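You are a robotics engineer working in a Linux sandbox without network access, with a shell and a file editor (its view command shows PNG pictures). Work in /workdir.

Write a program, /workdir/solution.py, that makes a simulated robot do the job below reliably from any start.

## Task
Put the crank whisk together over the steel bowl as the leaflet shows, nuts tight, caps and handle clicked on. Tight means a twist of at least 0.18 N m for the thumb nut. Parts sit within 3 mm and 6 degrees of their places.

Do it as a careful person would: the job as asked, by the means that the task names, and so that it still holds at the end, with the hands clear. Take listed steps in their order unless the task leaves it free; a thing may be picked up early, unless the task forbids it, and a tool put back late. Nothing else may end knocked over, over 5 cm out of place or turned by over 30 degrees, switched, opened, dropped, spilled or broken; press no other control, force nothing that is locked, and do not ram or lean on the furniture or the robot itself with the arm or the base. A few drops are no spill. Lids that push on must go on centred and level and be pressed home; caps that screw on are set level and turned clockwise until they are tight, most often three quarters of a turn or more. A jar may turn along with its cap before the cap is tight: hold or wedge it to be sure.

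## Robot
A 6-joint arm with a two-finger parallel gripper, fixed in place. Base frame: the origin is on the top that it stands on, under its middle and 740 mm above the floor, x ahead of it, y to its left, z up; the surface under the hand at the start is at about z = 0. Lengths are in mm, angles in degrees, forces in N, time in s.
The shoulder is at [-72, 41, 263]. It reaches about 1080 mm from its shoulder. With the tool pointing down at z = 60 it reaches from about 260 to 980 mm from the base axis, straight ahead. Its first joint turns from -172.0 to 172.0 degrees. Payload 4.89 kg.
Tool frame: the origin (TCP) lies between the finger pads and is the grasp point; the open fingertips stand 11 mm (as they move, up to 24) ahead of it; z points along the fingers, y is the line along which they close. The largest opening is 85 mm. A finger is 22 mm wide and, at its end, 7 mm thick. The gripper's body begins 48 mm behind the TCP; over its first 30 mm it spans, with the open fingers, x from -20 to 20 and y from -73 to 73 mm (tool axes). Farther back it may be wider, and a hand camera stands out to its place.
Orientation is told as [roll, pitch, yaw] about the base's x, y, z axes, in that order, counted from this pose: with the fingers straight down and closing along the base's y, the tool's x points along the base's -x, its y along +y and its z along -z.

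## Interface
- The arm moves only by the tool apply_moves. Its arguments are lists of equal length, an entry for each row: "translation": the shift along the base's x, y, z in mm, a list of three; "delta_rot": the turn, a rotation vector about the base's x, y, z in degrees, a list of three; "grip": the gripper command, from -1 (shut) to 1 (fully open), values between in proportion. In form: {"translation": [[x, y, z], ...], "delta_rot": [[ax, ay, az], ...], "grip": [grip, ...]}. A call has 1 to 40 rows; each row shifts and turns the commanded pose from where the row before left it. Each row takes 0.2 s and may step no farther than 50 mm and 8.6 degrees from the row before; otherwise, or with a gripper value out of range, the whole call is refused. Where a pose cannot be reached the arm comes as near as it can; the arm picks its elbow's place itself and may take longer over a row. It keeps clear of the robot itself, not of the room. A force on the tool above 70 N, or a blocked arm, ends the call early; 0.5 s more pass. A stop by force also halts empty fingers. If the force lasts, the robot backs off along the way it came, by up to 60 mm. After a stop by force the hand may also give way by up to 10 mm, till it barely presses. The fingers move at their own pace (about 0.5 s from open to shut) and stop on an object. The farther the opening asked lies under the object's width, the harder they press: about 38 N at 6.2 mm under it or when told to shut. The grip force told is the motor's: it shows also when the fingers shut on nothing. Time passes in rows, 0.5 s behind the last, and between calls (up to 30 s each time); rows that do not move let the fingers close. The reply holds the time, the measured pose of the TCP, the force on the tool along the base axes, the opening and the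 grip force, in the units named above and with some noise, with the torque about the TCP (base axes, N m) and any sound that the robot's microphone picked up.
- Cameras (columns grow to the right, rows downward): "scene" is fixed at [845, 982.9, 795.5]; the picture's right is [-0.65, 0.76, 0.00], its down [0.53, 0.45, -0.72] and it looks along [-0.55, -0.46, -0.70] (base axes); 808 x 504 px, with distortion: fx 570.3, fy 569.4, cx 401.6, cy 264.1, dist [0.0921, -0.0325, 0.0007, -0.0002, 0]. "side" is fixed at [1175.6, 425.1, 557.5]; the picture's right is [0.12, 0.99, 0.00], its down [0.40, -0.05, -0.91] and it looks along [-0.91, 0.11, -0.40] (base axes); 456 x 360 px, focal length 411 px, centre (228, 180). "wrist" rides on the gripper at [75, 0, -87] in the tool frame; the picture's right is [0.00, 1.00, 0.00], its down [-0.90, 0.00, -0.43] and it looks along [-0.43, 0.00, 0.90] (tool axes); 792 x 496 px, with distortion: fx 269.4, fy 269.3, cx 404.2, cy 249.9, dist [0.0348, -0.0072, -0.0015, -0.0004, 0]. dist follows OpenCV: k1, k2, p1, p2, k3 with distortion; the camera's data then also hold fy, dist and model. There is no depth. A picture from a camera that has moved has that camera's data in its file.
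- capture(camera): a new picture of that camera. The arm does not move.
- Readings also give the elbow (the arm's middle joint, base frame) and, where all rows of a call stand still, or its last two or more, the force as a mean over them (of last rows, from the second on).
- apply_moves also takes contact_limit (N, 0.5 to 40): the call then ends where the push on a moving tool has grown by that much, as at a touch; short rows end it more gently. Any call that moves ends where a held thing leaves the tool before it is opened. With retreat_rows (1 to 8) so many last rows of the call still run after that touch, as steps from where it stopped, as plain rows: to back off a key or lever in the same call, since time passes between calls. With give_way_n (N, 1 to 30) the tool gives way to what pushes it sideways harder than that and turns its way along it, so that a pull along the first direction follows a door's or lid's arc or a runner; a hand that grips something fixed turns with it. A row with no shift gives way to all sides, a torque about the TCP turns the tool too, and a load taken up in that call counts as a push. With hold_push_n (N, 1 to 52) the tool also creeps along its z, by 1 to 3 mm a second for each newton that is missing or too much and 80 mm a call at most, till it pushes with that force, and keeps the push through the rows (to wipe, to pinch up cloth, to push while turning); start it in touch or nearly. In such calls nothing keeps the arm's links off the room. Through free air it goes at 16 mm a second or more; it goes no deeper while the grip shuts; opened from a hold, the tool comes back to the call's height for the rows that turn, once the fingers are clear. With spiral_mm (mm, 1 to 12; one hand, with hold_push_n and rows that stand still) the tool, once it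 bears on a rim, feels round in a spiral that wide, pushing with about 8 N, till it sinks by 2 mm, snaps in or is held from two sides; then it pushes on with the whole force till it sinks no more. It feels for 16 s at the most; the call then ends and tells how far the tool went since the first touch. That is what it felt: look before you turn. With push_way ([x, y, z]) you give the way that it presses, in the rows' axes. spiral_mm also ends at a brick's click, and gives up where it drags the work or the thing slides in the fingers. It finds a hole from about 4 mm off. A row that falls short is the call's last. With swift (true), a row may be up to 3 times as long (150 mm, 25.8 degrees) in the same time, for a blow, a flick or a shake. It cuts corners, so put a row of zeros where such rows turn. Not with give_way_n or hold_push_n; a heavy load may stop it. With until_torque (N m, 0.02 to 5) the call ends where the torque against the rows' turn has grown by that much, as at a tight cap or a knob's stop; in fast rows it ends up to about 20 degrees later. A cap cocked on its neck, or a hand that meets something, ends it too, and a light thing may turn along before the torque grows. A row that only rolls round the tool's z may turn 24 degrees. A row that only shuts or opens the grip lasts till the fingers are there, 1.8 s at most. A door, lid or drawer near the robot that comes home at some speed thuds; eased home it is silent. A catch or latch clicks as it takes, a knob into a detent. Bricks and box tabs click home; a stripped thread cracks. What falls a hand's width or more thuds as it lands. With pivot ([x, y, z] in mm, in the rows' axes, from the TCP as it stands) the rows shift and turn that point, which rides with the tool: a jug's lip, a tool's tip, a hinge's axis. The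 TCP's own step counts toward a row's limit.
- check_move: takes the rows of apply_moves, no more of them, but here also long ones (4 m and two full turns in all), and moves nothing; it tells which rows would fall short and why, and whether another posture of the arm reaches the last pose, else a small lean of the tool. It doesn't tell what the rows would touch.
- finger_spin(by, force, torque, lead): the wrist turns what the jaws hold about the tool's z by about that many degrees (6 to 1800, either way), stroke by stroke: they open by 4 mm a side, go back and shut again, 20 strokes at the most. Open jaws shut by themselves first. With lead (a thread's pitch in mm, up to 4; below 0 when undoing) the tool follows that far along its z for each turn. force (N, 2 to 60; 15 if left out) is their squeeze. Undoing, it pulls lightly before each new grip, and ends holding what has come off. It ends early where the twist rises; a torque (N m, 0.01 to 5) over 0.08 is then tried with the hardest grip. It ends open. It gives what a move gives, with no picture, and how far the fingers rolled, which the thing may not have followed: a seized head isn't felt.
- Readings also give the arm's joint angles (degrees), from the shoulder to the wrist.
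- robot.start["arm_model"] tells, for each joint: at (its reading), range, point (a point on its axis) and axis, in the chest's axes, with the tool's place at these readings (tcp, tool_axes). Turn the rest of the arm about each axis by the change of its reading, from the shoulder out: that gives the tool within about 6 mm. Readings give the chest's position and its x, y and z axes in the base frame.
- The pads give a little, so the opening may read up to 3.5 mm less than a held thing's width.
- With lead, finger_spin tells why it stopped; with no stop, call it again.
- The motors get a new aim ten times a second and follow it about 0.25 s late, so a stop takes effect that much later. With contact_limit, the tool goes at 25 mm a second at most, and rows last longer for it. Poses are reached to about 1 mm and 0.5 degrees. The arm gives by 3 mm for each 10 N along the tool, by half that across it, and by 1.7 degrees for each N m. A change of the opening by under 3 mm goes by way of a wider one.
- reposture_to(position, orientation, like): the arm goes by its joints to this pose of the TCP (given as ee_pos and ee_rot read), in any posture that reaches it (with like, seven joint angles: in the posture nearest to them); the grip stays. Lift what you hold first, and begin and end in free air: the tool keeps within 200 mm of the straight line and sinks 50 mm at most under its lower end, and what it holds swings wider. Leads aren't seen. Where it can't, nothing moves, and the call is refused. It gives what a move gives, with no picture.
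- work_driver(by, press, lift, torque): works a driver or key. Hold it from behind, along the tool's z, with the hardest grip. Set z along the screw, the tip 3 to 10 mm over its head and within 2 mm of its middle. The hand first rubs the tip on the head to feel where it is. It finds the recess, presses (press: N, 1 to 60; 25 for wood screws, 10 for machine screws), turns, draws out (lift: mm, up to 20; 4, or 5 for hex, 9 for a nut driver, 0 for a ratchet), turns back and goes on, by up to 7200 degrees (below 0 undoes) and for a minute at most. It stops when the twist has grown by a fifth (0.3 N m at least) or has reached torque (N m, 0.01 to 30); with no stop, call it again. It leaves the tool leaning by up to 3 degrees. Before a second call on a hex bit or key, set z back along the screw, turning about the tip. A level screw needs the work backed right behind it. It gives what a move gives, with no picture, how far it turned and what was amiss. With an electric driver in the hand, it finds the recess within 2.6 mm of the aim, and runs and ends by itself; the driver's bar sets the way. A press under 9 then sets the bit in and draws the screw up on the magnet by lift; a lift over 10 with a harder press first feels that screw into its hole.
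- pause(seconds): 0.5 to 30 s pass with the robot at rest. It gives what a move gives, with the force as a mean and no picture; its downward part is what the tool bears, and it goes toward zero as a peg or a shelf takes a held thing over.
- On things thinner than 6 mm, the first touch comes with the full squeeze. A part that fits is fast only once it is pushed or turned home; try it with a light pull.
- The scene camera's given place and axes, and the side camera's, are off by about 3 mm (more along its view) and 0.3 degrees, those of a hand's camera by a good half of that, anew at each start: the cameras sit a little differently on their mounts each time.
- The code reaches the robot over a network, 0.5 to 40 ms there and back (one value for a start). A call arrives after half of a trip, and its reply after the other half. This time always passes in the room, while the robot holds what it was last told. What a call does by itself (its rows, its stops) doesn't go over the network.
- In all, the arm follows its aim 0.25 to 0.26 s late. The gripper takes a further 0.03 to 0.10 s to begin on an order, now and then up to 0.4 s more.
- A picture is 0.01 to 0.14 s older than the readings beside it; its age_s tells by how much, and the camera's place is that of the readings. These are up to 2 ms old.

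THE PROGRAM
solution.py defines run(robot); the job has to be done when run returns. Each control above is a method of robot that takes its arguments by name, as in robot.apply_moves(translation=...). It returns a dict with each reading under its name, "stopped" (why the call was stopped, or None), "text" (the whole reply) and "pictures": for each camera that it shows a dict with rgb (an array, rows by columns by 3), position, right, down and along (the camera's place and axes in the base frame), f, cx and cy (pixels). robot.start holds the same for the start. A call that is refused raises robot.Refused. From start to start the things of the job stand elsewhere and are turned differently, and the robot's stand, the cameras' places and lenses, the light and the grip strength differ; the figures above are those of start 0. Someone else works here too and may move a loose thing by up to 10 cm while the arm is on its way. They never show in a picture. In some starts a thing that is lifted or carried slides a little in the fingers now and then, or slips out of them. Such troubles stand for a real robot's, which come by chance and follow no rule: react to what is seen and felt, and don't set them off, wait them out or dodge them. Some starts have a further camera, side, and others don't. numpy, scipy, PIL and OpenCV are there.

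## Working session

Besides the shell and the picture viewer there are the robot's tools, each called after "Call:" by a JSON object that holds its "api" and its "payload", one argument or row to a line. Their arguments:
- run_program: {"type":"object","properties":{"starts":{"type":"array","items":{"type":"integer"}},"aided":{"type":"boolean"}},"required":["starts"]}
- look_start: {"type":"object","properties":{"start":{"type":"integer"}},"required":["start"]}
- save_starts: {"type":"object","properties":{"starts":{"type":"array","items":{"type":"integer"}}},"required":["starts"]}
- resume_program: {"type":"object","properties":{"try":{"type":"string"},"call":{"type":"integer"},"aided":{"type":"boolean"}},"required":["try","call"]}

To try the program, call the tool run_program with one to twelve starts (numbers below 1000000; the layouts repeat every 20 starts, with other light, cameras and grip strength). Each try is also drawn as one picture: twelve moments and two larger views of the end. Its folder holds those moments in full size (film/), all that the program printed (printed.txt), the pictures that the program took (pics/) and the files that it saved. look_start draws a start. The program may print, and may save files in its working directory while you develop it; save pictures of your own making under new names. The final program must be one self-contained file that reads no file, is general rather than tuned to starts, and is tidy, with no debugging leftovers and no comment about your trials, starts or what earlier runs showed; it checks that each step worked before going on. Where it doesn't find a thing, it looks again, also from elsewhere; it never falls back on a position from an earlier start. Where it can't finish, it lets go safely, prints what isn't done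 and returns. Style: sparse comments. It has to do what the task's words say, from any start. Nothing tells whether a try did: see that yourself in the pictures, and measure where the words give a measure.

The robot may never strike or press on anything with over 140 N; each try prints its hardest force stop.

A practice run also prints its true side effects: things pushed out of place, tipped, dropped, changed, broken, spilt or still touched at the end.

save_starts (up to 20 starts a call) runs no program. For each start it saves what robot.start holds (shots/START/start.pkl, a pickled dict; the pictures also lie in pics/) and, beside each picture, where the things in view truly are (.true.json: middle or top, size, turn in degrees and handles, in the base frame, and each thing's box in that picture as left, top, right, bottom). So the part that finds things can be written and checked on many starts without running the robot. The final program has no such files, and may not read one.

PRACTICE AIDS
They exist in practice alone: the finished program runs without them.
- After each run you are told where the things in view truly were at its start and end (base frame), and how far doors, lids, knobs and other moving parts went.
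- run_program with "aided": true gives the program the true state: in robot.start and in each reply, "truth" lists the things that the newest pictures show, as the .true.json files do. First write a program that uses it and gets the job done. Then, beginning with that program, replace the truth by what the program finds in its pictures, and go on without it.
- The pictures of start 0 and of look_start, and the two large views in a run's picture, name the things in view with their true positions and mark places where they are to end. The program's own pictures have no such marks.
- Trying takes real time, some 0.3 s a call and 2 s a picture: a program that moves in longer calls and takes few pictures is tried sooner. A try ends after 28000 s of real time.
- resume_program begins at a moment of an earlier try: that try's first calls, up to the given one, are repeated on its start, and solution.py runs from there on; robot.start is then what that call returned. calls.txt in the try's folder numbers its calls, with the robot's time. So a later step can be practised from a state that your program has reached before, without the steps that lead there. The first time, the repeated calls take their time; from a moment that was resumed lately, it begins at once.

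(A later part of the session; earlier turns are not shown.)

```bash
cd /workdir; cat src/a_geometry.py src/b_parts.py
```

```text
"""Assembles the crank whisk over the steel bowl, in the order of the leaflet. Millimetres and degrees."""
import collections
import contextlib
import functools
import itertools

import cv2
import numpy as np
from scipy import ndimage, sparse
from scipy.sparse.csgraph import dijkstra
from scipy.spatial.transform import Rotation

X, Y, Z = np.eye(3)
ZERO = np.zeros(3)
DOWN = np.diag([-1.0, 1.0, -1.0])


class Trouble(Exception):
    """A step did not go as meant."""


class Missing(Exception):
    """Something that the job needs is nowhere to be seen."""


# ---------------------------------------------------------------- geometry

def norm(v):
    return np.sqrt(np.einsum("...i,...i", v, v))


def cross(a, b):
    return np.array([a[1] * b[2] - a[2] * b[1], a[2] * b[0] - a[0] * b[2], a[0] * b[1] - a[1] * b[0]])


def unit(v):
    return v / np.maximum(norm(v), 1e-9)[..., None]


def turn(vector):
    return cv2.Rodrigues(np.radians(np.asarray(vector, float)))[0]


def turn_vector(matrix):
    return Rotation.from_matrix(matrix).as_rotvec(degrees=True)


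def heading(angle):
    return np.array([np.cos(np.radians(angle)), np.sin(np.radians(angle)), 0.0])


def bearing(v):
    return np.degrees(np.arctan2(v[1], v[0]))


def angle_between(a, b):
    return np.degrees(np.arccos(np.clip(a @ b, -1, 1)))


def wrap(angle, period=360):
    return (angle + period / 2) % period - period / 2


def flat(v):
    return v * (X + Y)


class Pose:
    def __init__(self, p=ZERO, R=np.eye(3)):
        self.p, self.R = np.array(p, float), np.array(R, float)

    def __matmul__(self, other):
        return Pose(self.out(other.p), self.R @ other.R)

    def inverse(self):
        return Pose(-self.p @ self.R, self.R.T)

    def out(self, points):
        return np.asarray(points) @ self.R.T + self.p

    def into(self, points):
        return (np.asarray(points) - self.p) @ self.R

    def shifted(self, by):
        return Pose(self.p + by, self.R)

    def nudged(self, twist):
        return Pose(self.p + twist[:3], turn(twist[3:]) @ self.R)

    def toward(self, other, share):
        return self.nudged(share * np.r_[other.p - self.p, turn_vector(other.R @ self.R.T)])

    @property
    def axis(self):
        return self.R[:, 2]

    @property
    def yaw(self):
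        return bearing(self.R[:, 0])

    @property
    def tilt(self):
        return angle_between(self.axis, Z)

    @property
    def roll(self):
        return -bearing(-self.R[2]) if self.tilt > 10 else 0.0


def upright(p, yaw=0.0):
    return Pose(p, turn(yaw * Z))


def along(p, axis):
    x = unit(cross(Y if abs(axis[1]) < 0.9 else X, axis))
    return Pose(p, np.c_[x, cross(axis, x), axis])


def tool_pose(p, yaw, lean=0.0):
    """Fingers down, the camera behind as seen along yaw; lean tips the fingers forward."""
    return Pose(p, turn(yaw * Z) @ turn(-lean * Y) @ DOWN)


class Solid:
    """A box, or a cylinder along its z, given by its half sizes."""

    def __init__(self, pose, half, round_):
        self.pose, self.half, self.round = pose, np.array(half, float), round_

    def moved(self, pose):
        return Solid(pose @ self.pose, self.half, self.round)

    def hides(self, points, eye):
        o = self.pose.into(eye)
        d = self.pose.into(points) - o + 1e-9
        t = np.sort([(-self.half - o) / d, (self.half - o) / d], axis=0)
        enter, leave = t[0].max(-1), t[1].min(-1)
        if self.round:
            a, b = (d[..., :2] ** 2).sum(-1), d[..., :2] @ o[:2]
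            root = np.sqrt(np.maximum(b * b - a * (o[:2] @ o[:2] - self.half[0] ** 2), 0))
            enter, leave = np.maximum(enter, (-b - root) / a), np.minimum(leave, (-b + root) / a)
        return (enter < leave) & (enter < 1) & (leave > 0)

    def skin(self, gap):
        """Points over the surface, no farther apart than gap."""
        x, y, z = (np.linspace(-h, h, int(np.ceil(2 * h / gap)) + 1) for h in self.half)
        if self.round:
            r = self.half[0]
            rings = [(r, h) for h in z] + [(q, h) for q in np.arange(r - gap, 0, -gap) for h in z[[0, -1]]]
            points = np.vstack([q * circle(max(6, int(6.3 * q / gap) + 1)) + h * Z for q, h in rings])
        else:
            points = np.array(list(itertools.product(x, y, z)))
            points = points[(np.abs(points) > self.half - 1e-6).any(1)]
        return self.pose.out(points)


def circle(count):
    a = (np.arange(count) + 0.5) * 2 * np.pi / count
    return np.c_[np.cos(a), np.sin(a), np.zeros(count)]


def box(x, y, z):
    low, high = np.array([x, y, z], float).T
    return Solid(Pose((low + high) / 2), (high - low) / 2, False)


def rod(radius, z0, z1, x=0.0, y=0.0):
    return Solid(Pose([x, y, (z0 + z1) / 2]), [radius, radius, (z1 - z0) / 2], True)


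class Obstacles:
    def __init__(self, solids):
        self.axes = np.float32([solid.pose.R.T for solid in solids]).reshape(-1, 3, 3)
        self.centres = self.axes @ np.float32([solid.pose.p for solid in solids]).reshape(-1, 3, 1)
        self.halves = np.float32([solid.half for solid in solids]).reshape(-1, 3, 1)
        self.round = np.array([solid.round for solid in solids], bool)

    def distances(self, points, which=slice(None)):
        q, round_ = np.abs(self.axes[which] @ np.float32(points).T - self.centres[which]), self.round[which]
        q[round_, 0] = np.sqrt(q[round_, 0] ** 2 + q[round_, 1] ** 2)
        q[round_, 1] = -1e3
        q -= self.halves[which]
        return np.sqrt((np.maximum(q, 0) ** 2).sum(1)) + np.minimum(q.max(1), 0)

    def gap(self, points, radii=0.0, far=40.0):
        """The least distance of these balls from the solids, up to far."""
        middle = points[::max(len(points) // 16, 1)].mean(0)
        near = self.distances(middle[None])[:, 0] < (norm(points - middle) + radii).max() + far
        return float((self.distances(points, near) - radii).min(initial=far)) if near.any() else far


def hidden_by(solids, points, eye):
    hidden = np.zeros(np.shape(points)[:-1], bool)
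    for solid in solids:
        hidden |= solid.hides(points, eye)
    return hidden


def rim(radius, z, face=1, x=0.0, y=0.0, hole=False):
    """Edge samples of a circle: place, tangent and the normals of the two faces that meet there."""
    out = circle(int(np.clip(4 * radius, 24, 120)))
    return np.stack([radius * out + [x, y, z], np.cross(Z, out), face * Z + 0 * out, -out if hole else out], 1)


def ridge(a, b, first, second, gap=3.0):
    a, b = np.array(a, float), np.array(b, float)
    count = int(np.clip(norm(b - a) / gap, 4, 50))
    return np.array([[a + (b - a) * (i + 0.5) / count, unit(b - a), first, second] for i in range(count)])


def top_ridges(x, y, z):
    return np.vstack([ridge([x[0], v, z], [x[1], v, z], Z, s * Y) for v, s in zip(y, (-1, 1))]
                     + [ridge([u, y[0], z], [u, y[1], z], Z, s * X) for u, s in zip(x, (-1, 1))])


class Shape:
    """Solids for clearance and hiding; edges and the flanks of rods for fitting to pictures."""

    def __init__(self, solids, edges=(), flanks=(), cover=None):
        self.solids, self.flanks = solids, flanks
        self.cover = solids if cover is None else cover
        self.edges = np.vstack(edges) if len(edges) else np.zeros((0, 4, 3))

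    def outline(self, eye, creases):
        """Places, tangents and outward directions of the edges seen from eye, in the shape's axes."""
        place, tangent, first, second = self.edges.transpose(1, 0, 2)
        sight = unit(eye - place)
        a, b = (first * sight).sum(1), (second * sight).sum(1)
        keep = (a * b < 0) | (creases & (a > 0) & (b > 0))
        parts = [np.stack([place, tangent, unit(first + second)], 1)[keep]]
        for flank in self.flanks:
            offset, radius, half = flat(eye - flank.pose.p), flank.half[0], flank.half[2]
            if norm(offset) > 1.5 * radius:
                for side in (-1, 1):
                    out = heading(bearing(offset) + side * np.degrees(np.arccos(radius / norm(offset))))
                    count = max(3, int(half))
                    parts.append(np.array([[flank.pose.p + radius * out + h * Z, Z, out]
                                           for h in (np.arange(count) + 0.5) / count * 2 * half - half]))
        return np.vstack(parts).transpose(1, 0, 2)


# ---------------------------------------------------------------- the parts and the hand

POST, SPINDLE, TAB, CRANK_ARM = 128.0, 42.0, 64.0, 50.0


def turned(*sections, hole=0.0, dome=0.0):
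    """A round part from its sections (radius, bottom, top), with a hole in its top or a dome on it."""
    rods, top = [rod(*section) for section in sections], sections[-1][2]
    edges = [rim(r, z, face) for r, low, high in sections for z, face in ((low, -1), (high, 1))]
    if dome:
        return Shape([*rods, rod(3, top, top + dome)], edges, rods, rods)
    return Shape(rods, [*edges, rim(hole, top, hole=True)], rods)


def both(make):
    return [item for side in (-1, 1) for item in make(side)]


STAND_RODS = both(lambda s: [rod(11, 30, 93, s * POST), rod(4, 93, 158, s * POST)])
CRANK_SOLIDS = [rod(29, 0, 10), box((0, 56.5), (-7, 7), (37, 45)), rod(10.6, 10, 45), rod(3, 45, 63, CRANK_ARM)]
LEVER = Shape(CRANK_SOLIDS, [rim(2.8, 62.5, x=CRANK_ARM), *[
    edge for z, face in ((45, 1), (37, -1)) for edge in (
        np.roll(rim(6.8, z, face, CRANK_ARM), 7, 0)[:14],
        *both(lambda s: [ridge([10, 7 * s, z], [50, 7 * s, z], face * Z, s * Y, 1.5)]))]], CRANK_SOLIDS[3:])
RACK_ENDS = both(lambda s: [box((s * 119 - 5, s * 119 + 5), (-33, 33), (8, 104))])
SHEET = Pose(ZERO, turn(59.5 * X))
SHAPES = {
    "stand": Shape(
        [box((-155, 155), (-70, 70), (0, 18)), rod(63, 18, 23), *both(lambda s: [rod(15, 18, 30, s * POST)]), *STAND_RODS],
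        [top_ridges((-154.5, 154.5), (-69.5, 69.5), 16.5), *both(lambda s: [rim(11, 93, x=s * POST)])], STAND_RODS),
    "ring": Shape([rod(56, 0, 11)], [rim(56, 11), rim(56, 0, -1), rim(44, 11, hole=True)], [rod(56, 0, 11)]),
    "bowl": Shape([rod(44, 0, 12), rod(75, 12, 30), rod(88, 30, 55), rod(100, 55, 103)], [rim(101, 102)],
                  cover=[rod(62, 12, 30), rod(80, 30, 55), rod(88, 55, 80), rod(94, 80, 102)]),
    "spacer": turned((11, 0, 40), hole=4.5),
    "bridge": Shape(
        [box((-147, 147), (-29, 29), (0, 12)), box((-20, 20), (29, 84), (0, 12)), rod(9, 12, 16), rod(4, 16, 73)],
        [top_ridges((-147, 147), (-29, 29), 12), top_ridges((-20, 20), (28, 84), 12), rim(11.5, 12, y=TAB, hole=True),
         *both(lambda s: [rim(5, 12, x=s * POST, hole=True), rim(21.25, 12, x=s * SPINDLE, hole=True)])]),
    "nut": turned((9, 0, 4), (14.7, 4, 16), hole=4.4),
    "whisk": Shape([rod(17.5, -99, -72), rod(11, -72, -55), rod(4.5, -55, -12), rod(20.5, -12, 0), rod(25, 0, 4), rod(4, 4, 32)],
                   [rim(25, 0, -1), rim(25, 4), rim(20.5, -8, -1), rim(16.5, -12, -1)],
                   [rod(25, 0, 4), rod(20.5, -8, 0), rod(2.6, -28, -12), rod(3.6, -39, -28), rod(3.7, 4, 22), rod(3, 22, 32)],
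                   [rod(2.6, -39, -12), rod(16.5, -12, -8), rod(20.5, -8, 0), rod(25, 0, 4), rod(3, 4, 32)]),
    "gear": turned((14.3, 0, 10), (9, 10, 18), hole=4.1),
    "cap": turned((8, 0, 12.2), dome=2.2),
    "funnel": Shape([rod(11, 0, 26), rod(21, 26, 38), rod(29, 38, 63)], [rim(29, 63), rim(10.5, 0, -1)],
                    [rod(29, 52, 63), rod(10.8, 2, 22)], [rod(10.5, 0, 28), rod(14, 28, 38), rod(20, 38, 51), rod(29, 51, 63)]),
    "crank": Shape(CRANK_SOLIDS, [rim(29, 10), rim(29, 0, -1), rim(10.6, 45), rim(4.5, 45, hole=True), LEVER.edges], CRANK_SOLIDS[2:]),
    "handle": turned((11, 0, 19), (11.7, 19, 33.5), dome=4.5),
    "blue cap": turned((10.5, 0, 14.2), dome=2.8),
    "rack": Shape([box((-124, 124), (-33, 33), (104, 112)), box((-124, 124), (-40, 40), (0, 8)), *RACK_ENDS],
                  [top_ridges((-124, 124), (-33, 33), 112), top_ridges((-124, 124), (-40, 40), 8)]),
    "leaflet": Shape([box((-218, 218), (0, 308), (-10, 8)).moved(SHEET), box((-218, 218), (0, 195), (0, 3))]),
}


class Thing:
    """A thing on the table, or on its host once it is built in."""

    def __init__(self, kind, pose, score=1.0):
        self.kind, self.shape, self.score = kind, SHAPES[kind], score
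        self.host, self.seat, self.fell = None, pose, False

    @property
    def pose(self):
        return self.seat if self.host is None else self.host.pose @ self.seat

    @pose.setter
    def pose(self, pose):
        self.seat = pose if self.host is None else self.host.pose.inverse() @ pose

    def hand_over(self, host):
        pose, self.host = self.pose, host
        self.pose = pose

    @property
    def skin(self):
        return self.pose.out(skin_of(self.kind))

    @property
    def solids(self):
        return [solid.moved(self.pose) for solid in self.shape.solids]

    @property
    def cover(self):
        return [solid.moved(self.pose) for solid in self.shape.cover]


@functools.lru_cache(maxsize=None)
def skin_of(kind):
    return np.vstack([solid.skin(5 if solid.half.max() < 35 else 14) for solid in SHAPES[kind].solids])


def tip_ahead(width):
    return np.sqrt(57.15 ** 2 - (width / 2 - 6) ** 2) - 32.85


def finger_solids(width):
    tip, half = tip_ahead(width), width / 2
    return both(lambda s: [box((-11, 11), sorted((s * half, s * (half + 8))), (tip - 9, tip)),
                           box((-11, 11), sorted((s * half, s * (half + 13))), (tip - 38, tip - 9))])


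def knuckle_solids(width):
    tip, half = tip_ahead(width), width / 2
    return [box((-20, 20), (-63 - 0.14 * width, 63 + 0.14 * width), (-95, -52)),
            *both(lambda s: [box((-14, 14), sorted((s * half, s * (half + 23))), (tip - 46, tip - 35)),
                             box((-19.5, 19.5), sorted((s * 0.5 * half, s * (0.75 * half + 43))), (-52, tip - 44))])]


HOUSING = [rod(39, -150, -86), box((-58, -30), (-18, 18), (-126, -82)), box((30, 70), (-17, 17), (-124, -89)),
           box((66, 100), (-17, 17), (-119, -82))]


@functools.lru_cache(maxsize=None)
def hand_skin(width):
    """Points on the fingers, and on the rest of the hand."""
    return (np.vstack([solid.skin(6) for solid in finger_solids(width)]),
            np.vstack([solid.skin(13) for solid in knuckle_solids(width) + HOUSING]))
```

```bash
cd /workdir; cat src/c_vision.py src/d_finding.py
```

```text
# ---------------------------------------------------------------- pictures

class View:
    """A picture with its camera; a hand camera's place follows from the tool's pose and the mount."""

    def __init__(self, picture, tool=None, width=0.0, mount=None):
        self.rgb = np.ascontiguousarray(picture["rgb"])
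        self.focal = np.array([picture["f"], picture.get("fy", picture["f"])])
        self.centre = np.array([picture["cx"], picture["cy"]])
        self.dist = np.array(picture.get("dist", np.zeros(5)), float)
        self.fixed = Pose(picture["position"], np.c_[picture["right"], picture["down"], picture["along"]])
        self.tool, self.mount, self.width, self.labels = tool, mount, width, None

    @property
    def hand(self):
        return [] if self.tool is None else [solid.moved(self.tool) for solid in finger_solids(self.width) + knuckle_solids(self.width)]

    @property
    def camera(self):
        return self.fixed if self.tool is None else self.tool @ self.mount

    def project(self, points, camera=None):
        c = (camera or self.camera).into(points)
        x, y = (np.clip(c[..., i] / np.maximum(c[..., 2], 1e-3), -1.9, 1.9) for i in (0, 1))
        k1, k2, p1, p2 = self.dist[:4]
        r2 = x * x + y * y
        gain = 1 + k1 * r2 + k2 * r2 * r2
        return self.centre + self.focal * np.stack([x * gain + 2 * p1 * x * y + p2 * (r2 + 2 * x * x),
                                                    y * gain + p1 * (r2 + 2 * y * y) + 2 * p2 * x * y], -1)

    def rays(self, pixels):
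        pixels = np.asarray(pixels, float)
        plain = cv2.undistortPoints(((pixels - self.centre) / self.focal).reshape(-1, 1, 2), np.eye(3), self.dist)
        return unit(np.c_[plain[:, 0], np.ones(len(plain))] @ self.camera.R.T).reshape(*pixels.shape[:-1], 3)

    def shows(self, points, solids=(), border=3):
        uv = self.project(points)
        inside = ((uv > border) & (uv < np.array(self.rgb.shape[1::-1]) - 1 - border)).all(-1)
        return inside & ~hidden_by([*self.hand, *solids], points, self.camera.p)

    def contrast(self):
        """Brightness and two stretched colour differences."""
        mix = np.array([[0.3, 0.5, 0.2], [1.0, -1.0, 0.0], [0.3, 0.3, -0.6]], np.float32)
        return cv2.transform(self.rgb.astype(np.float32), mix)


def sample(image, pixels):
    grid = np.asarray(pixels, np.float32).reshape(-1, 2)
    padded = np.pad(grid, ((0, -len(grid) % 512), (0, 0))).reshape(-1, 512, 2)
    if not len(grid):
        return np.zeros((*np.shape(pixels)[:-1], *image.shape[2:]), np.float32)
    values = cv2.remap(image, padded, None, cv2.INTER_LINEAR, borderMode=cv2.BORDER_REPLICATE)
    return values.reshape(-1, *image.shape[2:])[:len(grid)].reshape(*np.shape(pixels)[:-1], *image.shape[2:])


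class Trace:
    """A shape's outline in one view, with the picture's edge strength across each of its samples."""
    STEP = 0.5

    def __init__(self, view, shape, pose, solids, reach, creases=False):
        place, tangent, out = shape.outline(pose.into(view.camera.p), creases)
        own = [solid.moved(pose) for solid in shape.cover]
        seen = view.shows(pose.out(place + 0.8 * out), [*own, *solids])
        self.view, self.place, self.share = view, place[seen], seen.mean() if len(seen) else 0.0
        points = pose.out(self.place)
        self.pixel = view.project(points)
        ahead = unit(view.project(points + 0.1 * tangent[seen] @ pose.R.T) - self.pixel)
        normal = ahead[:, ::-1] * [1, -1]
        outward = view.project(points + 0.1 * out[seen] @ pose.R.T) - self.pixel
        self.normal = normal * np.where((normal * outward).sum(1) < 0, -1, 1)[:, None]
        self.offsets = np.arange(-reach - 1, reach + 1.01, self.STEP)
        across = self.pixel[:, None] + self.offsets[:, None] * self.normal[:, None]
        image = view.contrast()
        profile = sum(sample(image, across + s * ahead[:, None]) for s in (-1, 0, 1)) / 3
        self.strength = norm(ndimage.gaussian_filter1d(profile, 1.3, axis=1, order=1, mode="nearest")) / self.STEP

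    def shift(self, pose, camera=None):
        """How far the samples lie outside their first places, in pixels, at another pose."""
        return ((self.view.project(pose.out(self.place), camera) - self.pixel) * self.normal).sum(-1)

    def slopes(self, pose, ways):
        return 20 * np.array([self.shift(pose.nudged(0.05 * way)) for way in ways]).T

    def score(self, shifts):
        index = np.clip(np.rint((shifts - self.offsets[0]) / self.STEP).astype(int), 0, len(self.offsets) - 1)
        s = self.strength[np.arange(len(self.place)), index]
        return (s / (s + 8)).sum(-1)

    def nearest_edges(self, spread):
        """The offset of the likeliest edge at each sample, and its weight."""
        s = self.strength
        peak = (s[:, 1:-1] >= s[:, :-2]) & (s[:, 1:-1] > s[:, 2:])
        worth = peak * np.sqrt(s[:, 1:-1]) * np.exp(-0.5 * (self.offsets[1:-1] / spread) ** 2)
        rows, best = np.arange(len(s)), worth.argmax(1) + 1
        a, b, c = s[rows, best - 1], s[rows, best], s[rows, best + 1]
        fine = np.clip(0.5 * (a - c) / np.minimum(a - 2 * b + c, -1e-6), -1, 1)
        return self.offsets[best] + fine * self.STEP, peak.any(1) * b ** 2 / (b ** 2 + 16)


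def robust_step(jacobian, offsets, weights, scale, prior, gone=0.0):
    step = np.zeros(jacobian.shape[1])
    for width in (4 * scale, 2 * scale, scale, scale):
        w = weights / (1 + ((offsets - jacobian @ step) / width) ** 2) ** 2
        step = np.linalg.solve(jacobian.T @ (w[:, None] * jacobian) + np.diag(prior), jacobian.T @ (w * offsets) - prior * gone)
    return step


SLIDE = np.eye(6)[:2]
SLIDE_TURN = np.eye(6)[[0, 1, 5]]
TURN = np.eye(6)[[5]]
SHIFT = np.eye(6)[:3]
FREE = np.eye(6)


def slides(*directions):
    return np.c_[np.array(directions), np.zeros((len(directions), 3))]


def swings(*axes, lever=ZERO):
    """Turns about a pivot from which the shape's origin lies at lever."""
    return np.c_[np.radians(np.cross(axes, lever)), axes]


def fit(shape, pose, views, ways, solids=(), search=0.0, creases=False, doubt=10.0):
    """Moves a shape along the given twists, by about doubt at most, till its outline lies on the pictures' edges.

    The first two twists are searched over a wider range. Returns the pose and the share of the outline that is matched."""
    def traces(reach):
        found = [Trace(view, shape, pose, solids, reach, creases) for view in views]
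        found = [trace for trace in found if len(trace.place)]
        return found, [trace.slopes(pose, ways) for trace in found]

    if search:
        nearest = min(norm(view.camera.p - pose.p) for view in views)
        pitch = nearest / views[0].focal[0]
        found, slopes = traces(np.ceil(1.5 * search / pitch) + 2)
        steps = np.linspace(-search, search, 2 * int(min(np.ceil(search / pitch), 16)) + 1)
        grid = np.array(list(itertools.product(steps, repeat=len(ways[:2]))))
        grid = grid[norm(grid) <= search + 1e-6]
        if found:
            worth = sum(trace.score(grid @ slope[:, :2].T) for trace, slope in zip(found, slopes))
            worth *= 1 - 0.08 * (norm(grid) / search) ** 2
            pose = pose.nudged(grid[worth.argmax()] @ ways[:2])
    matched, gone = 0.0, np.zeros(len(ways))
    for spread in (3.0, 2.0, 1.2, 1.0):
        found, slopes = traces(np.ceil(2 * spread))
        if sum(len(trace.place) for trace in found) < 12:
            return pose, 0.0
        offsets, weights = np.hstack([trace.nearest_edges(spread) for trace in found])
        jacobian = np.c_[np.vstack(slopes), np.ones(len(offsets))]
        prior = len(offsets) * np.r_[0.006 / np.square(doubt) * np.ones(len(ways)), 0.02]
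        step = robust_step(jacobian, offsets, weights, 0.5 * spread, prior, np.r_[gone, 0])
        pose, gone = pose.nudged(step[:-1] @ ways), gone + step[:-1]
        matched = np.mean(weights * (np.abs(offsets - jacobian @ step) < 0.8))
    return pose, matched


def calibrate(mount, views, things):
    """Finds how the hand camera sits on the tool from several views of upright things; changes mount and their poses."""
    for spread in (4.0, 3.0, 2.0, 1.2, 1.0, 1.0):
        blocks, edges = [], []
        for index, thing in enumerate(things):
            others = [solid for other in things if other is not thing for solid in other.cover]
            for trace in (Trace(view, thing.shape, thing.pose, others, np.ceil(2 * spread)) for view in views):
                if len(trace.place):
                    block = np.zeros((len(trace.place), 6 + 4 * len(things)))
                    block[:, :6] = 20 * np.array([trace.shift(thing.pose, trace.view.tool @ mount.nudged(0.05 * way)) for way in FREE]).T
                    block[:, 6 + 4 * index:10 + 4 * index] = np.c_[trace.slopes(thing.pose, SLIDE_TURN), np.ones(len(block))]
                    blocks.append(block)
                    edges.append(trace.nearest_edges(spread))
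        step = robust_step(np.vstack(blocks), *np.hstack(edges), 0.5 * spread, np.r_[0.1, 0.1, 0.1, 5, 5, 5, [0.02, 0.02, 0.02, 5] * len(things)])
        better = mount.nudged(step[:6])
        mount.p, mount.R = better.p, better.R
        for thing, own in zip(things, step[6:].reshape(-1, 4)):
            thing.pose = thing.pose.nudged(own[:3] @ SLIDE_TURN)


# ---------------------------------------------------------------- finding things by their colours

UNSEEN, WOOD, BEECH, TEAL, BLUE, RED, ORANGE, YELLOW, PALE, DARK, OTHER = range(11)


def tints(rgb):
    r, g, b = np.log(cv2.GaussianBlur(rgb.astype(np.float32), (0, 0), 0.6) + 6).transpose(2, 0, 1)
    return np.dstack([r - g, b - g, g])


def table_tint(views, middle):
    """The table's colour as this camera renders it."""
    points = middle + sheet_of((-300, 300), (-300, 300), 0, 13)
    seen = np.vstack([sample(tints(view.rgb), view.project(points[view.shows(points)])) for view in views])
    warmth = seen[:, 0] - seen[:, 1]
    return np.median(seen[warmth >= np.percentile(warmth, 45)], axis=0) * np.float32([1, 1, 0])


def label_colours(view, tint):
    """Gives each pixel of the view a colour name, judged against the table's colour and brightness."""
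    a, b, light = (tints(view.rgb) - tint).transpose(2, 0, 1)
    wood = (np.abs(a) < 0.055) & (np.abs(b + 0.01) < 0.09)

    def spread(image):
        small = cv2.resize(image.astype(np.float32), None, fx=0.125, fy=0.125, interpolation=cv2.INTER_AREA)
        return cv2.GaussianBlur(small, (0, 0), 4) + 0.02 * cv2.GaussianBlur(small, (0, 0), 25)

    shade = light - cv2.resize((spread(light * wood) + 1e-5 * np.median(light)) / (spread(wood) + 1e-5), light.shape[::-1])
    tests = {BLUE: (b > 0.48) & (a < -0.25), TEAL: a < -0.45, RED: (a > 0.6) & (b > -0.12), ORANGE: a > 0.32, YELLOW: b < -0.42,
             DARK: (shade < -0.5) & (b > 0.06), PALE: (b > 0.09) & (a < -0.04), BEECH: (a > 0.065) & (b < -0.06), WOOD: wood}
    view.labels = np.select(list(tests.values()), list(tests), OTHER).astype(np.uint8)
    height, width = light.shape
    pixels = np.dstack(np.meshgrid(np.arange(1.5, width, 4), np.arange(1.5, height, 4)))
    hand = hidden_by(view.hand, view.camera.p + 400 * view.rays(pixels), view.camera.p).astype(np.uint8)
    view.labels[cv2.resize(cv2.dilate(hand, np.ones((3, 3))), (width, height)) > 0] = UNSEEN
    return view


def sheet_of(x, y, z, gap):
    return np.array([[u, v, z] for u in np.linspace(*x, int(np.ptp(x) / gap) + 2) for v in np.linspace(*y, int(np.ptp(y) / gap) + 2)])


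def frame_of(x, y, z):
    points = sheet_of((-x, x), (-y, y), z, 30)
    return points[(np.abs(points[:, :2]) > [x - 1, y - 1]).any(1)]


def hoops(*sizes):
    return np.vstack([radius * circle(int(np.clip(radius, 3, 16))) + z * Z for radius, z in sizes])


def spins(step, period=360):
    return [upright(ZERO, yaw) for yaw in np.arange(0, period, step)]


LYING, NOSED = 85, 129
TILTS = {"spacer": (0, 90), "nut": (0, 90, 180), "gear": (0, 90, 127, 180), "cap": (0, 90, 180), "handle": (0, 85, 180),
         "blue cap": (0, 90, 180), "funnel": (0, 71, 180), "crank": (0, 117)}
HOLLOW, BORED = ("ring", "bowl", "bridge"), ("cap", "handle", "blue cap")


def whisk_height(tilt):
    """How high the flange of a whisk is whose wires, or else whose spindle, rest on the table."""
    return 22.0 if tilt > 105 else 81.5 * np.cos(np.radians(tilt)) + 17.5


def whisk_rests(*tilts):
    return [along(whisk_height(tilt) * Z, turn(tilt * heading(yaw)) @ Z) for tilt, step in tilts for yaw in range(0, 360, step)]


def resting(kind, tilt, yaw, roll=0.0):
    """A part on the level with its middle over the origin, rolled round its own axis and tilted toward yaw."""
    pose = Pose(ZERO, turn(yaw * Z) @ turn(tilt * Y) @ turn(roll * Z))
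    points = pose.out(skin_of(kind))
    return pose.shifted((whisk_height(tilt) if kind == "whisk" else -points[:, 2].min()) * Z - flat(points.mean(0)))


@functools.lru_cache(maxsize=None)
def tumbles(kind):
    """The ways in which a part may come to rest after a fall."""
    if kind not in TILTS:
        return [*LOOKS[kind].rests, *(whisk_rests((NOSED, 12)) if kind == "whisk" else [])]
    if kind == "crank":
        return [resting(kind, tilt, yaw, roll) for tilt, roll in ((0, 0), (117, 90), (117, -90)) for yaw in range(0, 360, 15)]
    return [resting(kind, tilt, yaw) for tilt in TILTS[kind] for yaw in (range(0, 360, 24) if tilt % 180 else [0])]


def leanings(thing):
    """The ways in which a broad part may rest with one side propped up."""
    tilts = [(0, 0), *itertools.product((4, 8, 13, 19, 26), range(0, 360, 30))]
    return [resting(thing.kind, tilt, yaw, thing.pose.yaw - yaw) for tilt, yaw in tilts]


class Looks:
    """A thing's colours, points in it that show them, points round it that do not, and the ways it may rest."""

    def __init__(self, colours, inner, outer, rests=(Pose(),), stride=1):
        self.colours = tuple(float(colours.get(label, 0)) for label in range(OTHER + 1))
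        self.inner, self.outer, self.rests, self.stride = np.vstack(inner), np.vstack(outer), rests, stride


GREY, BLACK, PRINT = {PALE: 1, DARK: 1}, {DARK: 1, PALE: 0.3}, {label: 1 for label in range(TEAL, OTHER + 1)}
LOOKS = {
    "stand": Looks({TEAL: 1}, [frame_of(147, 62, 18)], [frame_of(166, 81, 18)], spins(3, 180), 2),
    "rack": Looks({BEECH: 1}, [frame_of(117, 27, 108), frame_of(117, 33, 6)], [frame_of(135, 44, 108), frame_of(135, 51, 6)],
                  spins(4, 180), 2),
    "bowl": Looks(GREY, [hoops((92, 102), (50, 102), (60, 30))], [hoops((108, 102), (115, 102), (95, 0))], stride=2),
    "bridge": Looks({PALE: 1}, [frame_of(140, 24, 12), sheet_of((-15, 15), (38, 78), 12, 18)],
                    [frame_of(157, 39, 12), sheet_of((-42, 42), (-8, 8), 6, 90), sheet_of((-30, 30), (55, 75), 12, 70)],
                    spins(4), 2),
    "leaflet": Looks(PRINT, [SHEET.out(frame_of(204, 70, 0) + 76 * Y)], [SHEET.out(frame_of(222, 70, 0) + 76 * Y)[[*range(6), *range(-6, 0)]],
                                                                         np.outer(np.linspace(-200, 200, 15), X) - 10 * Y],
                     [upright(ZERO, side + yaw) for side in range(0, 360, 90) for yaw in (-4, -2, 0, 2, 4)], 2),
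    "funnel": Looks({ORANGE: 1, RED: 0.7}, [hoops((23, 60), (22, 54), (12, 42))], [hoops((36, 60), (36, 54))], [Pose(84 * Z)]),
    "ring": Looks({RED: 1}, [hoops((50, 6))], [hoops((34, 6), (66, 6))]),
    "crank": Looks({RED: 1}, [hoops((22, 6)), [[0, 0, 24]], sheet_of((16, 52), (-3, 3), 42, 8)],
                   [hoops((37, 6)), sheet_of((36, 56), (-14, 14), 42, 30)], spins(10)),
    "whisk": Looks({PALE: 1, DARK: 0.8}, [hoops((21, 2), (10, -8), (3, -60), (6, -78)), np.outer([*range(8, 30, 5), *range(-50, -15, 3)], Z)],
                   [radius * circle(8) + z * Z for radius, z in ((26, 32), (38, 0), (26, -36), (30, -76))],
                   [upright(112 * Z), *whisk_rests((LYING, 9), (80, 12), (55, 24), (18, 45))]),
    "spacer": Looks(BLACK, [hoops((7, 6), (7, 18), (7, 36))], [hoops((18, 18), (18, 36))]),
    "nut": Looks({PALE: 1, DARK: 0.5}, [hoops((11, 12), (10, 6))], [hoops((21, 12))]),
    "gear": Looks({YELLOW: 1}, [hoops((10, 6), (7, 12))], [hoops((21, 6))]),
    "cap": Looks(BLACK, [hoops((4.5, 6), (4.5, 12))], [hoops((14, 12))]),
    "handle": Looks({BEECH: 1}, [hoops((7, 6), (7, 18), (7, 30))], [hoops((18, 18), (18, 30))]),
    "blue cap": Looks({BLUE: 1}, [hoops((6, 6), (6, 12))], [hoops((17, 12))]),
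}


def likeness(thing, views, solids):
    """The share of a thing's inner points that show its colours, or None if it is out of sight."""
    looks = LOOKS[thing.kind]
    points = thing.pose.out(looks.inner)
    pixels = [view.project(points[view.shows(points, solids)]).round().astype(int) for view in views]
    shown = np.concatenate([view.labels[uv[:, 1], uv[:, 0]] for view, uv in zip(views, pixels)])
    shown = shown[shown != UNSEEN]
    return np.mean(np.array(looks.colours)[shown] > 0) if len(shown) >= 0.4 * len(points) else None


def bore_shown(kind, pose, views, solids):
    """For a part with a blind bore: how plainly the views show a dark spot on its bottom and none on its top, from -1 to 1."""
    votes = []
    for view, (z, face) in itertools.product(views, ((0, -1), (skin_of(kind)[:, 2].max() - 1, 1))):
        end = pose.out(z * Z)
        if face * unit(view.camera.p - end) @ pose.axis > 0.3 and view.shows(end + face * pose.axis, solids):
            centres = z * Z + np.vstack([ZERO, 1.3 * circle(6)])[:, None]
            inner, outer = (np.log(sample(view.rgb, view.project(pose.out(centres + r * circle(10)))).mean(-1) + 6) for r in (1, 5.2))
            depth = (np.percentile(outer, 15, axis=1) - inner.mean(1)).max()
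            votes.append(-face * np.clip(depth / 0.1 - 1, -1, 1))
    return np.mean(votes) if votes else 0.0


def apart(thing, obstacles):
    """Whether a thing can be where it seems to be, with these obstacles round it."""
    points = thing.pose.out(LOOKS[thing.kind].inner)
    return obstacles.gap(points.mean(0)[None]) > 0.5 and (thing.kind != "whisk" or thing.pose.tilt < 8 or obstacles.gap(points) > -4)


def silhouette(view, solids):
    mask = np.zeros(view.labels.shape, np.uint8)
    for solid in solids:
        points = solid.skin(max(solid.half[:2].max() / 2, 5))
        points = points[view.camera.into(points)[:, 2] > 20]
        if len(points) > 2:
            cv2.fillConvexPoly(mask, cv2.convexHull(view.project(points).round().astype(np.int32)), 1)
    return cv2.dilate(mask, np.ones((5, 5))) > 0


class Search:
    """Gathers the colours of several views on level slices of the space over a rectangle of the table."""
    PITCH, LAYER, MARGIN = 3.0, 6, 96

    def __init__(self, views, frame, half, known=()):
        self.views, self.labels = views, [view.labels.copy() for view in views]
        self.size = 8 * np.ceil(np.array(half) / self.PITCH / 4).astype(int)
        self.frame = frame @ Pose(np.r_[-(self.size - 1) / 2 * self.PITCH, 0])
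        self.known, self.slices, self.sums = [], {}, {}
        for view, labels in zip(views, self.labels):
            labels[silhouette(view, [MOUNT_PLATE, BASE_COLUMN]) & (labels != WOOD) & (labels != RED)] = UNSEEN
        for thing in known:
            self.explain(thing)

    def explain(self, thing):
        """Takes the pixels that a known thing accounts for out of the evidence."""
        own = (np.array(LOOKS[thing.kind].colours) > 0) | (np.arange(OTHER + 1) == OTHER)
        for view, labels in zip(self.views, self.labels):
            mask = silhouette(view, thing.solids)
            labels[mask] *= ~own[labels[mask]]
        self.known.append(thing)
        self.sums = {}

    def evidence(self, colours, layer):
        """For each cell of a slice: the least and the most that the views leave for the share of these colours."""
        if layer not in self.slices:
            x, y = np.meshgrid(*[np.arange(1.5, count, 4) * self.PITCH for count in self.size])
            points = self.frame.out(np.dstack([x, y, np.full(x.shape, layer * self.LAYER)]))
            self.slices[layer] = [np.float32([*view.project(points).transpose(2, 0, 1), view.focal[0] / norm(points - view.camera.p)])
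                                  for view in self.views]
        if (colours, layer) not in self.sums:
            tables = np.pad(np.float32([colours, np.arange(OTHER + 1) > 0]), ((0, 0), (0, 255 - OTHER)))
            total = np.zeros((2, *self.size[::-1]), np.float32)
            for coarse, labels in zip(self.slices[layer], self.labels):
                u, v, weight = (cv2.resize(layer_map, tuple(self.size)) for layer_map in coarse)
                shown = cv2.remap(labels, u, v, cv2.INTER_NEAREST)
                total += [weight * cv2.LUT(shown, table) for table in tables]
            self.sums[colours, layer] = [np.pad((total[0] + 0.08 * doubt) / (total[1] + 0.08), self.MARGIN, constant_values=doubt)
                                         for doubt in (0.0, 0.5)]
        return self.sums[colours, layer]

    def mean(self, looks, points, which):
        cells = np.rint(points[points[:, 2] > -3] / [self.PITCH, self.PITCH, self.LAYER]).astype(int) + [self.MARGIN, self.MARGIN, 0]
        return sum(self.evidence(looks.colours, k)[which][j:j + self.size[1]:looks.stride, i:i + self.size[0]:looks.stride]
                   for i, j, k in cells) / len(cells)

    def candidates(self, kind, rests, most, least=0.2):
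        """The places that look most like this kind of thing, best first."""
        looks, self.sums = LOOKS[kind], {}
        scores = np.array([np.int16(1000 * (self.mean(looks, rest.out(looks.inner), 0) - self.mean(looks, rest.out(looks.outer), 1)))
                           for rest in rests])
        taken, found = Obstacles([solid for thing in self.known for solid in thing.cover]), []
        reach = int(max(norm(looks.inner[:, :2]).max(), 15) / self.PITCH / looks.stride) + 1
        for _ in range(8 * most):
            k, j, i = np.unravel_index(scores.argmax(), scores.shape)
            if scores[k, j, i] < 1000 * least or len(found) == most:
                break
            thing = Thing(kind, self.frame @ rests[k].shifted(self.PITCH * looks.stride * np.array([i, j, 0])), scores[k, j, i] / 1000)
            if apart(thing, taken):
                found.append(thing)
            similar = [kind in TILTS or rest.axis @ rests[k].axis > 0.85 for rest in rests]
            scores[similar, max(j - reach, 0):j + reach + 1, max(i - reach, 0):i + reach + 1] = 0
        return found

    def wood(self, layer):
        share = self.evidence(tuple(float(label == WOOD) for label in range(OTHER + 1)), layer)[0]
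        return share[self.MARGIN:-self.MARGIN, self.MARGIN:-self.MARGIN]

    def doubtful(self):
        """Places that are not seen to be bare table."""
        cells = np.argwhere(cv2.blur(self.wood(1), (3, 3))[12:-12, 12:-12] < 0.5)[:, ::-1] + 12
        cells = np.unique(cells // 8, axis=0) * 8 + 3.5
        return self.frame.out(np.c_[cells * self.PITCH, np.full(len(cells), 10)])

    def table(self):
        """The middle and the half sizes of the table top."""
        mask = cv2.morphologyEx((self.wood(0) > 0.55).astype(np.uint8), cv2.MORPH_OPEN, np.ones((9, 9)))
        _, patches, stats, _ = cv2.connectedComponentsWithStats(cv2.dilate(mask, np.ones((51, 51))))
        cells = np.argwhere(mask & (patches == 1 + stats[1:, cv2.CC_STAT_AREA].argmax()))[:, ::-1]
        middle, size, angle = cv2.minAreaRect(np.float32(cells * self.PITCH))
        return self.frame @ upright([*middle, 0], angle), np.array(size) / 2
```

```bash
cd /workdir; cat src/e_arm.py src/f_room.py
```

```text
# ---------------------------------------------------------------- the arm

SHOULDER = np.array([60.0, 0.0, 263.0])
UPPER_ARM, FOREARM, WRIST_ASIDE, WRIST_AHEAD, HAND_LENGTH = 425.0, 392.0, 134.0, 100.0, 242.0
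JOINT_RANGE = np.array([[-168, 168], [-90, 110], [12, 161], [-60, 268], [18, 162], [-171, 171]])
MOUNT_PLATE = box((-115, 160), (-215, 135), (0, 100))
BASE_COLUMN = rod(78, 100, 335, SHOULDER[0])
POLE = rod(29, 100, 1200, -85, -170)
ELBOW_LID = 38 * circle(6)


def leeway(q):
    return np.minimum(q - JOINT_RANGE[:, 0], JOINT_RANGE[:, 1] - q).min()


def posture(tool, slack=0.0):
    """The joint angles for a pose of the tool, elbow up, or None if it is out of range."""
    wrist = tool.p - HAND_LENGTH * tool.axis - SHOULDER
    if np.hypot(*wrist[:2]) < WRIST_ASIDE + 15:
        return None
    swing = bearing(wrist) - np.degrees(np.arcsin(WRIST_ASIDE / np.hypot(*wrist[:2])))
    out, left = heading(swing), heading(swing + 90)
    ahead = unit(cross(tool.axis, left))
    x, z = (wrist - WRIST_AHEAD * ahead) @ np.c_[out, Z]
    bend = np.arccos(np.clip((x * x + z * z - UPPER_ARM ** 2 - FOREARM ** 2) / (2 * UPPER_ARM * FOREARM), -1, 1))
    lift = np.arctan2(x, z) - np.arctan2(FOREARM * np.sin(bend), UPPER_ARM + FOREARM * np.cos(bend))
    q = np.degrees([np.radians(swing), lift, bend, lift + bend - np.arctan2(-ahead[2], ahead @ out), np.arccos(tool.axis @ left),
                    np.arctan2(tool.R[:, 0] @ cross(ahead, tool.axis), -tool.R[:, 0] @ ahead)])
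    return q if leeway(q) >= -slack else None


def skeleton(q):
    """The tool's pose at these joint angles, and balls (x, y, z, radius) along the upper arm, forearm and wrist."""
    out, left = heading(q[0]), heading(q[0] + 90)
    pitch = q[1] + q[2] - q[3]
    upper, fore, ahead, down = (out * np.sin(a) + Z * np.cos(a) for a in np.radians([q[1], q[1] + q[2], pitch + 90, pitch + 180]))
    elbow = SHOULDER + UPPER_ARM * upper
    end = elbow + FOREARM * fore
    wrist = end + WRIST_ASIDE * left + WRIST_AHEAD * ahead
    axis = left * np.cos(np.radians(q[4])) + down * np.sin(np.radians(q[4]))
    x = turn(q[5] * axis) @ -ahead

    def balls(a, b, count, radius):
        return np.append(a, radius) + np.outer(np.arange(count) / (count - 1), np.append(b - a, 0))

    lid = np.c_[elbow + 187 * left + ELBOW_LID @ [out, Z, left], np.full(len(ELBOW_LID), 22)]
    return (Pose(wrist + HAND_LENGTH * axis, np.c_[x, cross(axis, x), axis]),
            np.vstack([balls(SHOULDER + 138 * left, elbow + 138 * left, 9, 58), lid]), balls(elbow + 7 * left, end + 7 * left, 10, 50),
            np.vstack([balls(end - 10 * left, end + WRIST_ASIDE * left, 4, 50), balls(wrist - 115 * ahead, wrist, 4, 48),
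                       balls(wrist - 20 * axis, wrist + 90 * axis, 4, 46)]))


def line(a, b, gap=15.0):
    count = int(max(norm(b.p - a.p) / gap, norm(turn_vector(b.R @ a.R.T)) / 8)) + 1
    return [a.toward(b, (i + 1) / count) for i in range(count)]


class Arm:
    """Turns poses into rows and keeps track of the commanded pose."""

    def __init__(self, robot):
        self.robot, self.reply = robot, robot.start
        self.aim, self.opening, self.heard, self.held, self.lost = self.tool, self.width, "", None, None

    @property
    def tool(self):
        return Pose(self.reply["ee_pos"], Rotation.from_euler("xyz", self.reply["ee_rot"], degrees=True).as_matrix() @ DOWN)

    pose = tool

    @property
    def width(self):
        return float(np.clip(self.reply["grip_width"], 0, 85))

    def rows(self, poses):
        """The rows through these poses, rounded as the robot takes them, and where they end."""
        shifts, turns, at = [], [], self.aim
        for pose in poses:
            shifts.append((pose.p - at.p).round(1))
            turns.append(turn_vector(pose.R @ at.R.T).round(2))
            at = at.nudged(np.r_[shifts[-1], turns[-1]])
        grip = float(np.clip(self.opening / 42.5 - 1, -1, 1))
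        return dict(translation=np.array(shifts).tolist(), delta_rot=np.array(turns).tolist(), grip=[grip] * len(poses)), at

    def take(self, reply, aim=None):
        self.reply = reply
        self.heard += reply["text"]
        note(reply)  #D
        self.aim = self.tool if aim is None or reply["stopped"] or norm(aim.p - self.tool.p) > 12 else aim
        if self.held is not None and (self.width < 0.6 or "left the tool" in (reply["stopped"] or "")):
            self.lost = self.let_go(None)
            raise Trouble(f"the {self.lost.kind} slipped out of the fingers")
        return reply

    def let_go(self, host):
        thing, self.held = self.held, None
        thing.hand_over(host)
        return thing

    def send(self, poses, **options):
        rows, end = self.rows(poses)
        return self.take(self.robot.apply_moves(**rows, **options), None if "hold_push_n" in options else end)

    def reaches(self, poses):
        picks = np.unique(np.linspace(0, len(poses) - 1, 40).round().astype(int))
        try:
            verdict = self.robot.check_move(**self.rows([poses[i] for i in picks])[0])
            if verdict.get("would fall short"): log("   short:", verdict["text"][:200])  #D
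            return not verdict.get("would fall short")
        except self.robot.Refused:
            return True

    def follow(self, poses, step, **options):
        """Goes through the poses, easing in and out, at step mm a row (one number, or one for each pose)."""
        steps, poses = np.broadcast_to(step, len(poses)), [self.aim, *poses]
        marks = np.cumsum([0] + [max(norm(b.p - a.p) / step, norm(turn_vector(b.R @ a.R.T)) / np.clip(step / 3, 2, 8), 1e-6)
                                 for a, b, step in zip(poses, poses[1:], steps)])
        ramp = 2 if steps.max() > 6 else 0
        count = int(np.ceil(marks[-1])) + ramp
        pace = np.minimum(np.minimum(np.arange(count) + 0.5, count - np.arange(count) - 0.5) / max(ramp, 0.5), 1)
        places = np.minimum(np.interp(np.cumsum(pace) / pace.sum() * marks[-1], marks, np.arange(len(poses))), len(poses) - 1.000001)
        rows = [poses[int(place)].toward(poses[int(place) + 1], place % 1) for place in places]
        for first in range(0, count, 40):
            batch = rows[first:first + 40]
            stopped = self.send(batch, **options)["stopped"]
            if stopped or norm(self.tool.p - batch[-1].p) > 12 or angle_between(self.tool.axis, batch[-1].axis) > 3:
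                raise Trouble(f"the arm stopped on its way ({stopped or 'it fell short'})")

    def feel(self, goal, limit, step=4.0):
        """Goes straight to a pose unless something is in the way; tells whether it got there."""
        return not self.send(line(self.aim, goal, step)[:40], contact_limit=limit)["stopped"] and norm(self.tool.p - goal.p) < 5

    def settle(self, goal, within=0.5):
        """Corrects the pose till the measured one is over the goal, or the tool bears on something."""
        for attempt in range(10):
            error = self.tool.p - goal.p
            there = norm(error[:2]) < within and abs(error[2]) < 2 * within + 0.3 and norm(turn_vector(self.tool.R @ goal.R.T)) < 0.4
            if there or norm(np.array(self.reply["force"])) > 7:
                return
            drift = self.tool.p - self.aim.p
            self.aim = Pose(self.aim.p + np.where(np.abs(drift) > 1.3, 0.8, 0.35) * drift, self.tool.R)
            if not self.feel(goal.shifted(0.2 * heading(137 * attempt)), 10, 3):
                return

    def grip(self, opening):
        self.opening = opening
        return self.send([self.aim])

    def press(self, force, rows=5, **options):
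        return self.send([self.aim] * rows, hold_push_n=force, push_way=[0, 0, -1], **options)

    def ease(self):
        """Takes the push off the tool."""
        self.follow([self.aim.shifted(0.2 * np.clip(self.reply["force"][2], 0.5, 30) * Z)], 2)
        self.aim = self.tool


# ---------------------------------------------------------------- keeping clear

def with_margin(gap, margin):
    """A gap less its margin, most of which may be given up where there is no other way."""
    return max(gap - margin, gap / margin - 0.25) if gap > 0 else gap - margin


class Clearance:
    """Tells how far the arm, the hand and its load stay from the table, the robot and the given solids."""
    BODY, POST = Obstacles([BASE_COLUMN, POLE]), Obstacles([POLE])

    def __init__(self, solids, width, load=None):
        self.obstacles = Obstacles([MOUNT_PLATE, *solids])
        self.fingers, self.hand = hand_skin(round(width))
        self.load = load

    def of_hand(self, tool):
        fingers, hand = tool.out(self.fingers), tool.out(self.hand)
        if fingers[:, 2].min() < 0.7:
            return -1.0
        gap = min(self.obstacles.gap(fingers) - 1, with_margin(self.obstacles.gap(hand), 4), hand[:, 2].min() - 4)
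        if self.load is not None:
            load = tool.out(self.load)
            gap = min(gap, self.obstacles.gap(load) - 2, load[:, 2].min() - 2)
        return gap

    def of_arm(self, q):
        tool, upper, fore, wrist = skeleton(q)
        balls = np.vstack([upper[2:], fore, wrist])
        hand = np.vstack([tool.out(self.hand[::5]), *([] if self.load is None else [tool.out(self.load[::5])])])
        outer = np.vstack([np.c_[hand, np.zeros(len(hand))], wrist])
        inner = np.vstack([upper[:9], fore[:5]])
        own = (norm(outer[:, None, :3] - inner[:, :3]) - outer[:, None, 3] - inner[:, 3]).min()
        return min(with_margin(self.obstacles.gap(balls[:, :3], balls[:, 3]), 8), (balls[:, 2] - balls[:, 3]).min() - 8, own,
                   self.BODY.gap(outer[:, :3], outer[:, 3]), self.POST.gap(balls[3:, :3], balls[3:, 3]))

    def strain(self, poses):
        """How tight a short way is; infinite where it is blocked or out of reach."""
        total, last = 0.0, None
        for tool in poses:
            q = posture(tool)
            if q is None or (last is not None and np.abs(q - last).max() > 45):
                return np.inf
            gap, last = min(self.of_hand(tool), self.of_arm(q)), q
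            if gap < 0:
                return np.inf
            total += 12 / (gap + 1) + 4 / (leeway(q) + 3)
        return total / len(poses)

    def gap(self, tool):
        q = posture(tool, 30)
        return -99.0 if q is None else min(self.of_hand(tool), self.of_arm(q), 10 * leeway(q))

    def lowest(self, tool):
        return min(tool.out(points)[:, 2].min() for points in (self.fingers, self.hand, self.load) if points is not None)


class Lattice:
    """Poses round the joints' straight way from start to goal: shifted to the sides, and to several heights."""
    ASIDE, LEVELS = np.arange(-200, 201, 50.0), np.array([40, 70, 105, 140, 175, 210, 250, 290, 340, 400])

    def __init__(self, clearance, start, goal):
        first, last = posture(start, np.inf), posture(goal, np.inf)
        count = int(np.abs((last - first) * [2, 2, 1.5, 1, 1, 0.7]).max() / 7) + 2
        self.clearance, self.spine = clearance, [start, *(skeleton(q)[0] for q in np.linspace(first, last, count + 1)[1:-1]), goal]
        lows = np.array([clearance.lowest(tool) for tool in self.spine])
        self.levels = np.unique([*self.LEVELS[np.abs(self.LEVELS[:, None] - lows[[0, -1]]).min(1) > 12], *lows[[0, -1]]])
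        chord = flat(goal.p - start.p)
        aside = unit(cross(Z, chord) if norm(chord) > 60 else flat(goal.p - SHOULDER))
        ground = np.array([tool.p - low * Z for tool, low in zip(self.spine, lows)])[:, None] + self.ASIDE[:, None] * aside
        self.places = ground[:, :, None] + self.levels[:, None] * Z
        self.nodes = np.arange(self.places[..., 0].size).reshape(self.places.shape[:3])
        self.ends = [self.nodes[i, len(self.ASIDE) // 2, np.searchsorted(self.levels, lows[i])] for i in (0, -1)]

    def pose(self, node):
        index = np.unravel_index(node, self.nodes.shape)
        return Pose(self.places[index], self.spine[index[0]].R)

    def links(self):
        """The nodes at both ends of each link, and its length, in which turning counts too."""
        padded = np.pad(self.nodes, 1, constant_values=-1)
        pairs = np.hstack([[self.nodes.ravel(), np.roll(padded, shift, (0, 1, 2))[1:-1, 1:-1, 1:-1].ravel()]
                           for shift in itertools.product((0, -1), (-1, 0, 1), (-1, 0, 1)) if any(shift)])
        a, b = pairs[:, pairs[1] >= 0]
        turned_by = np.cumsum([0] + [norm(turn_vector(u.R @ v.R.T)) for u, v in zip(self.spine, self.spine[1:])])
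        spots = np.c_[self.places.reshape(-1, 3), np.repeat(3 * turned_by, self.nodes[0].size)]
        return a, b, norm(spots[b] - spots[a]) + 1

    def way(self, tolls):
        """The cheapest clear way with the gap before each of its poses, or None; gaps are worked out only where needed."""
        (a, b, lengths), (start, goal) = self.links(), self.ends
        gaps = np.full(self.nodes.size, np.nan)
        gaps[start] = self.clearance.gap(self.pose(start))
        least, guesses, narrows = min(gaps[start] - 0.5, 0), np.full(self.nodes.size, 99.0), np.full(len(a), np.nan)

        def price(gap):
            return np.where(gap < least, np.inf, (np.maximum(25 - gap, 0) / 5) ** 3)

        for _ in range(200):
            gap = np.where(np.isnan(gaps), guesses, gaps)
            rates = tolls.ravel() + price(gap)
            weights = lengths * (1 + (rates[a] + rates[b]) / 2 + price(np.nan_to_num(narrows, nan=99.0)))
            cost, before = dijkstra(sparse.csr_matrix((weights, (a, b)), 2 * gaps.shape), indices=start, return_predecessors=True)
            if cost[goal] == np.inf:
                return None
            path = [goal]
            while path[0] != start:
                path.insert(0, before[path[0]])
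            fresh = [node for node in path if np.isnan(gaps[node])]
            for node in fresh:
                gaps[node] = self.clearance.gap(self.pose(node))
                if gaps[node] < 20 and self.clearance.of_hand(self.pose(node)) <= gaps[node]:
                    below = slice(node - node % len(self.levels), node)
                    guesses[below] = np.minimum(guesses[below], max(gaps[node], 1))
            if fresh:
                continue
            used = [np.flatnonzero((a == u) & (b == v))[0] for u, v in zip(path, path[1:])]
            unsure = [i for i in used if np.isnan(narrows[i]) and gaps[a[i]] + gaps[b[i]] < lengths[i] + 10]
            for i in unsure:
                narrows[i] = min(map(self.clearance.gap, line(self.pose(a[i]), self.pose(b[i]), 10)))
            if all(narrows[i] > min(gaps[a[i]], gaps[b[i]], 25) - 3 and narrows[i] >= least for i in unsure):
                return [self.pose(node) for node in path[1:]], np.fmin(np.minimum(gaps[a], gaps[b]), narrows)[used]
        return None
```

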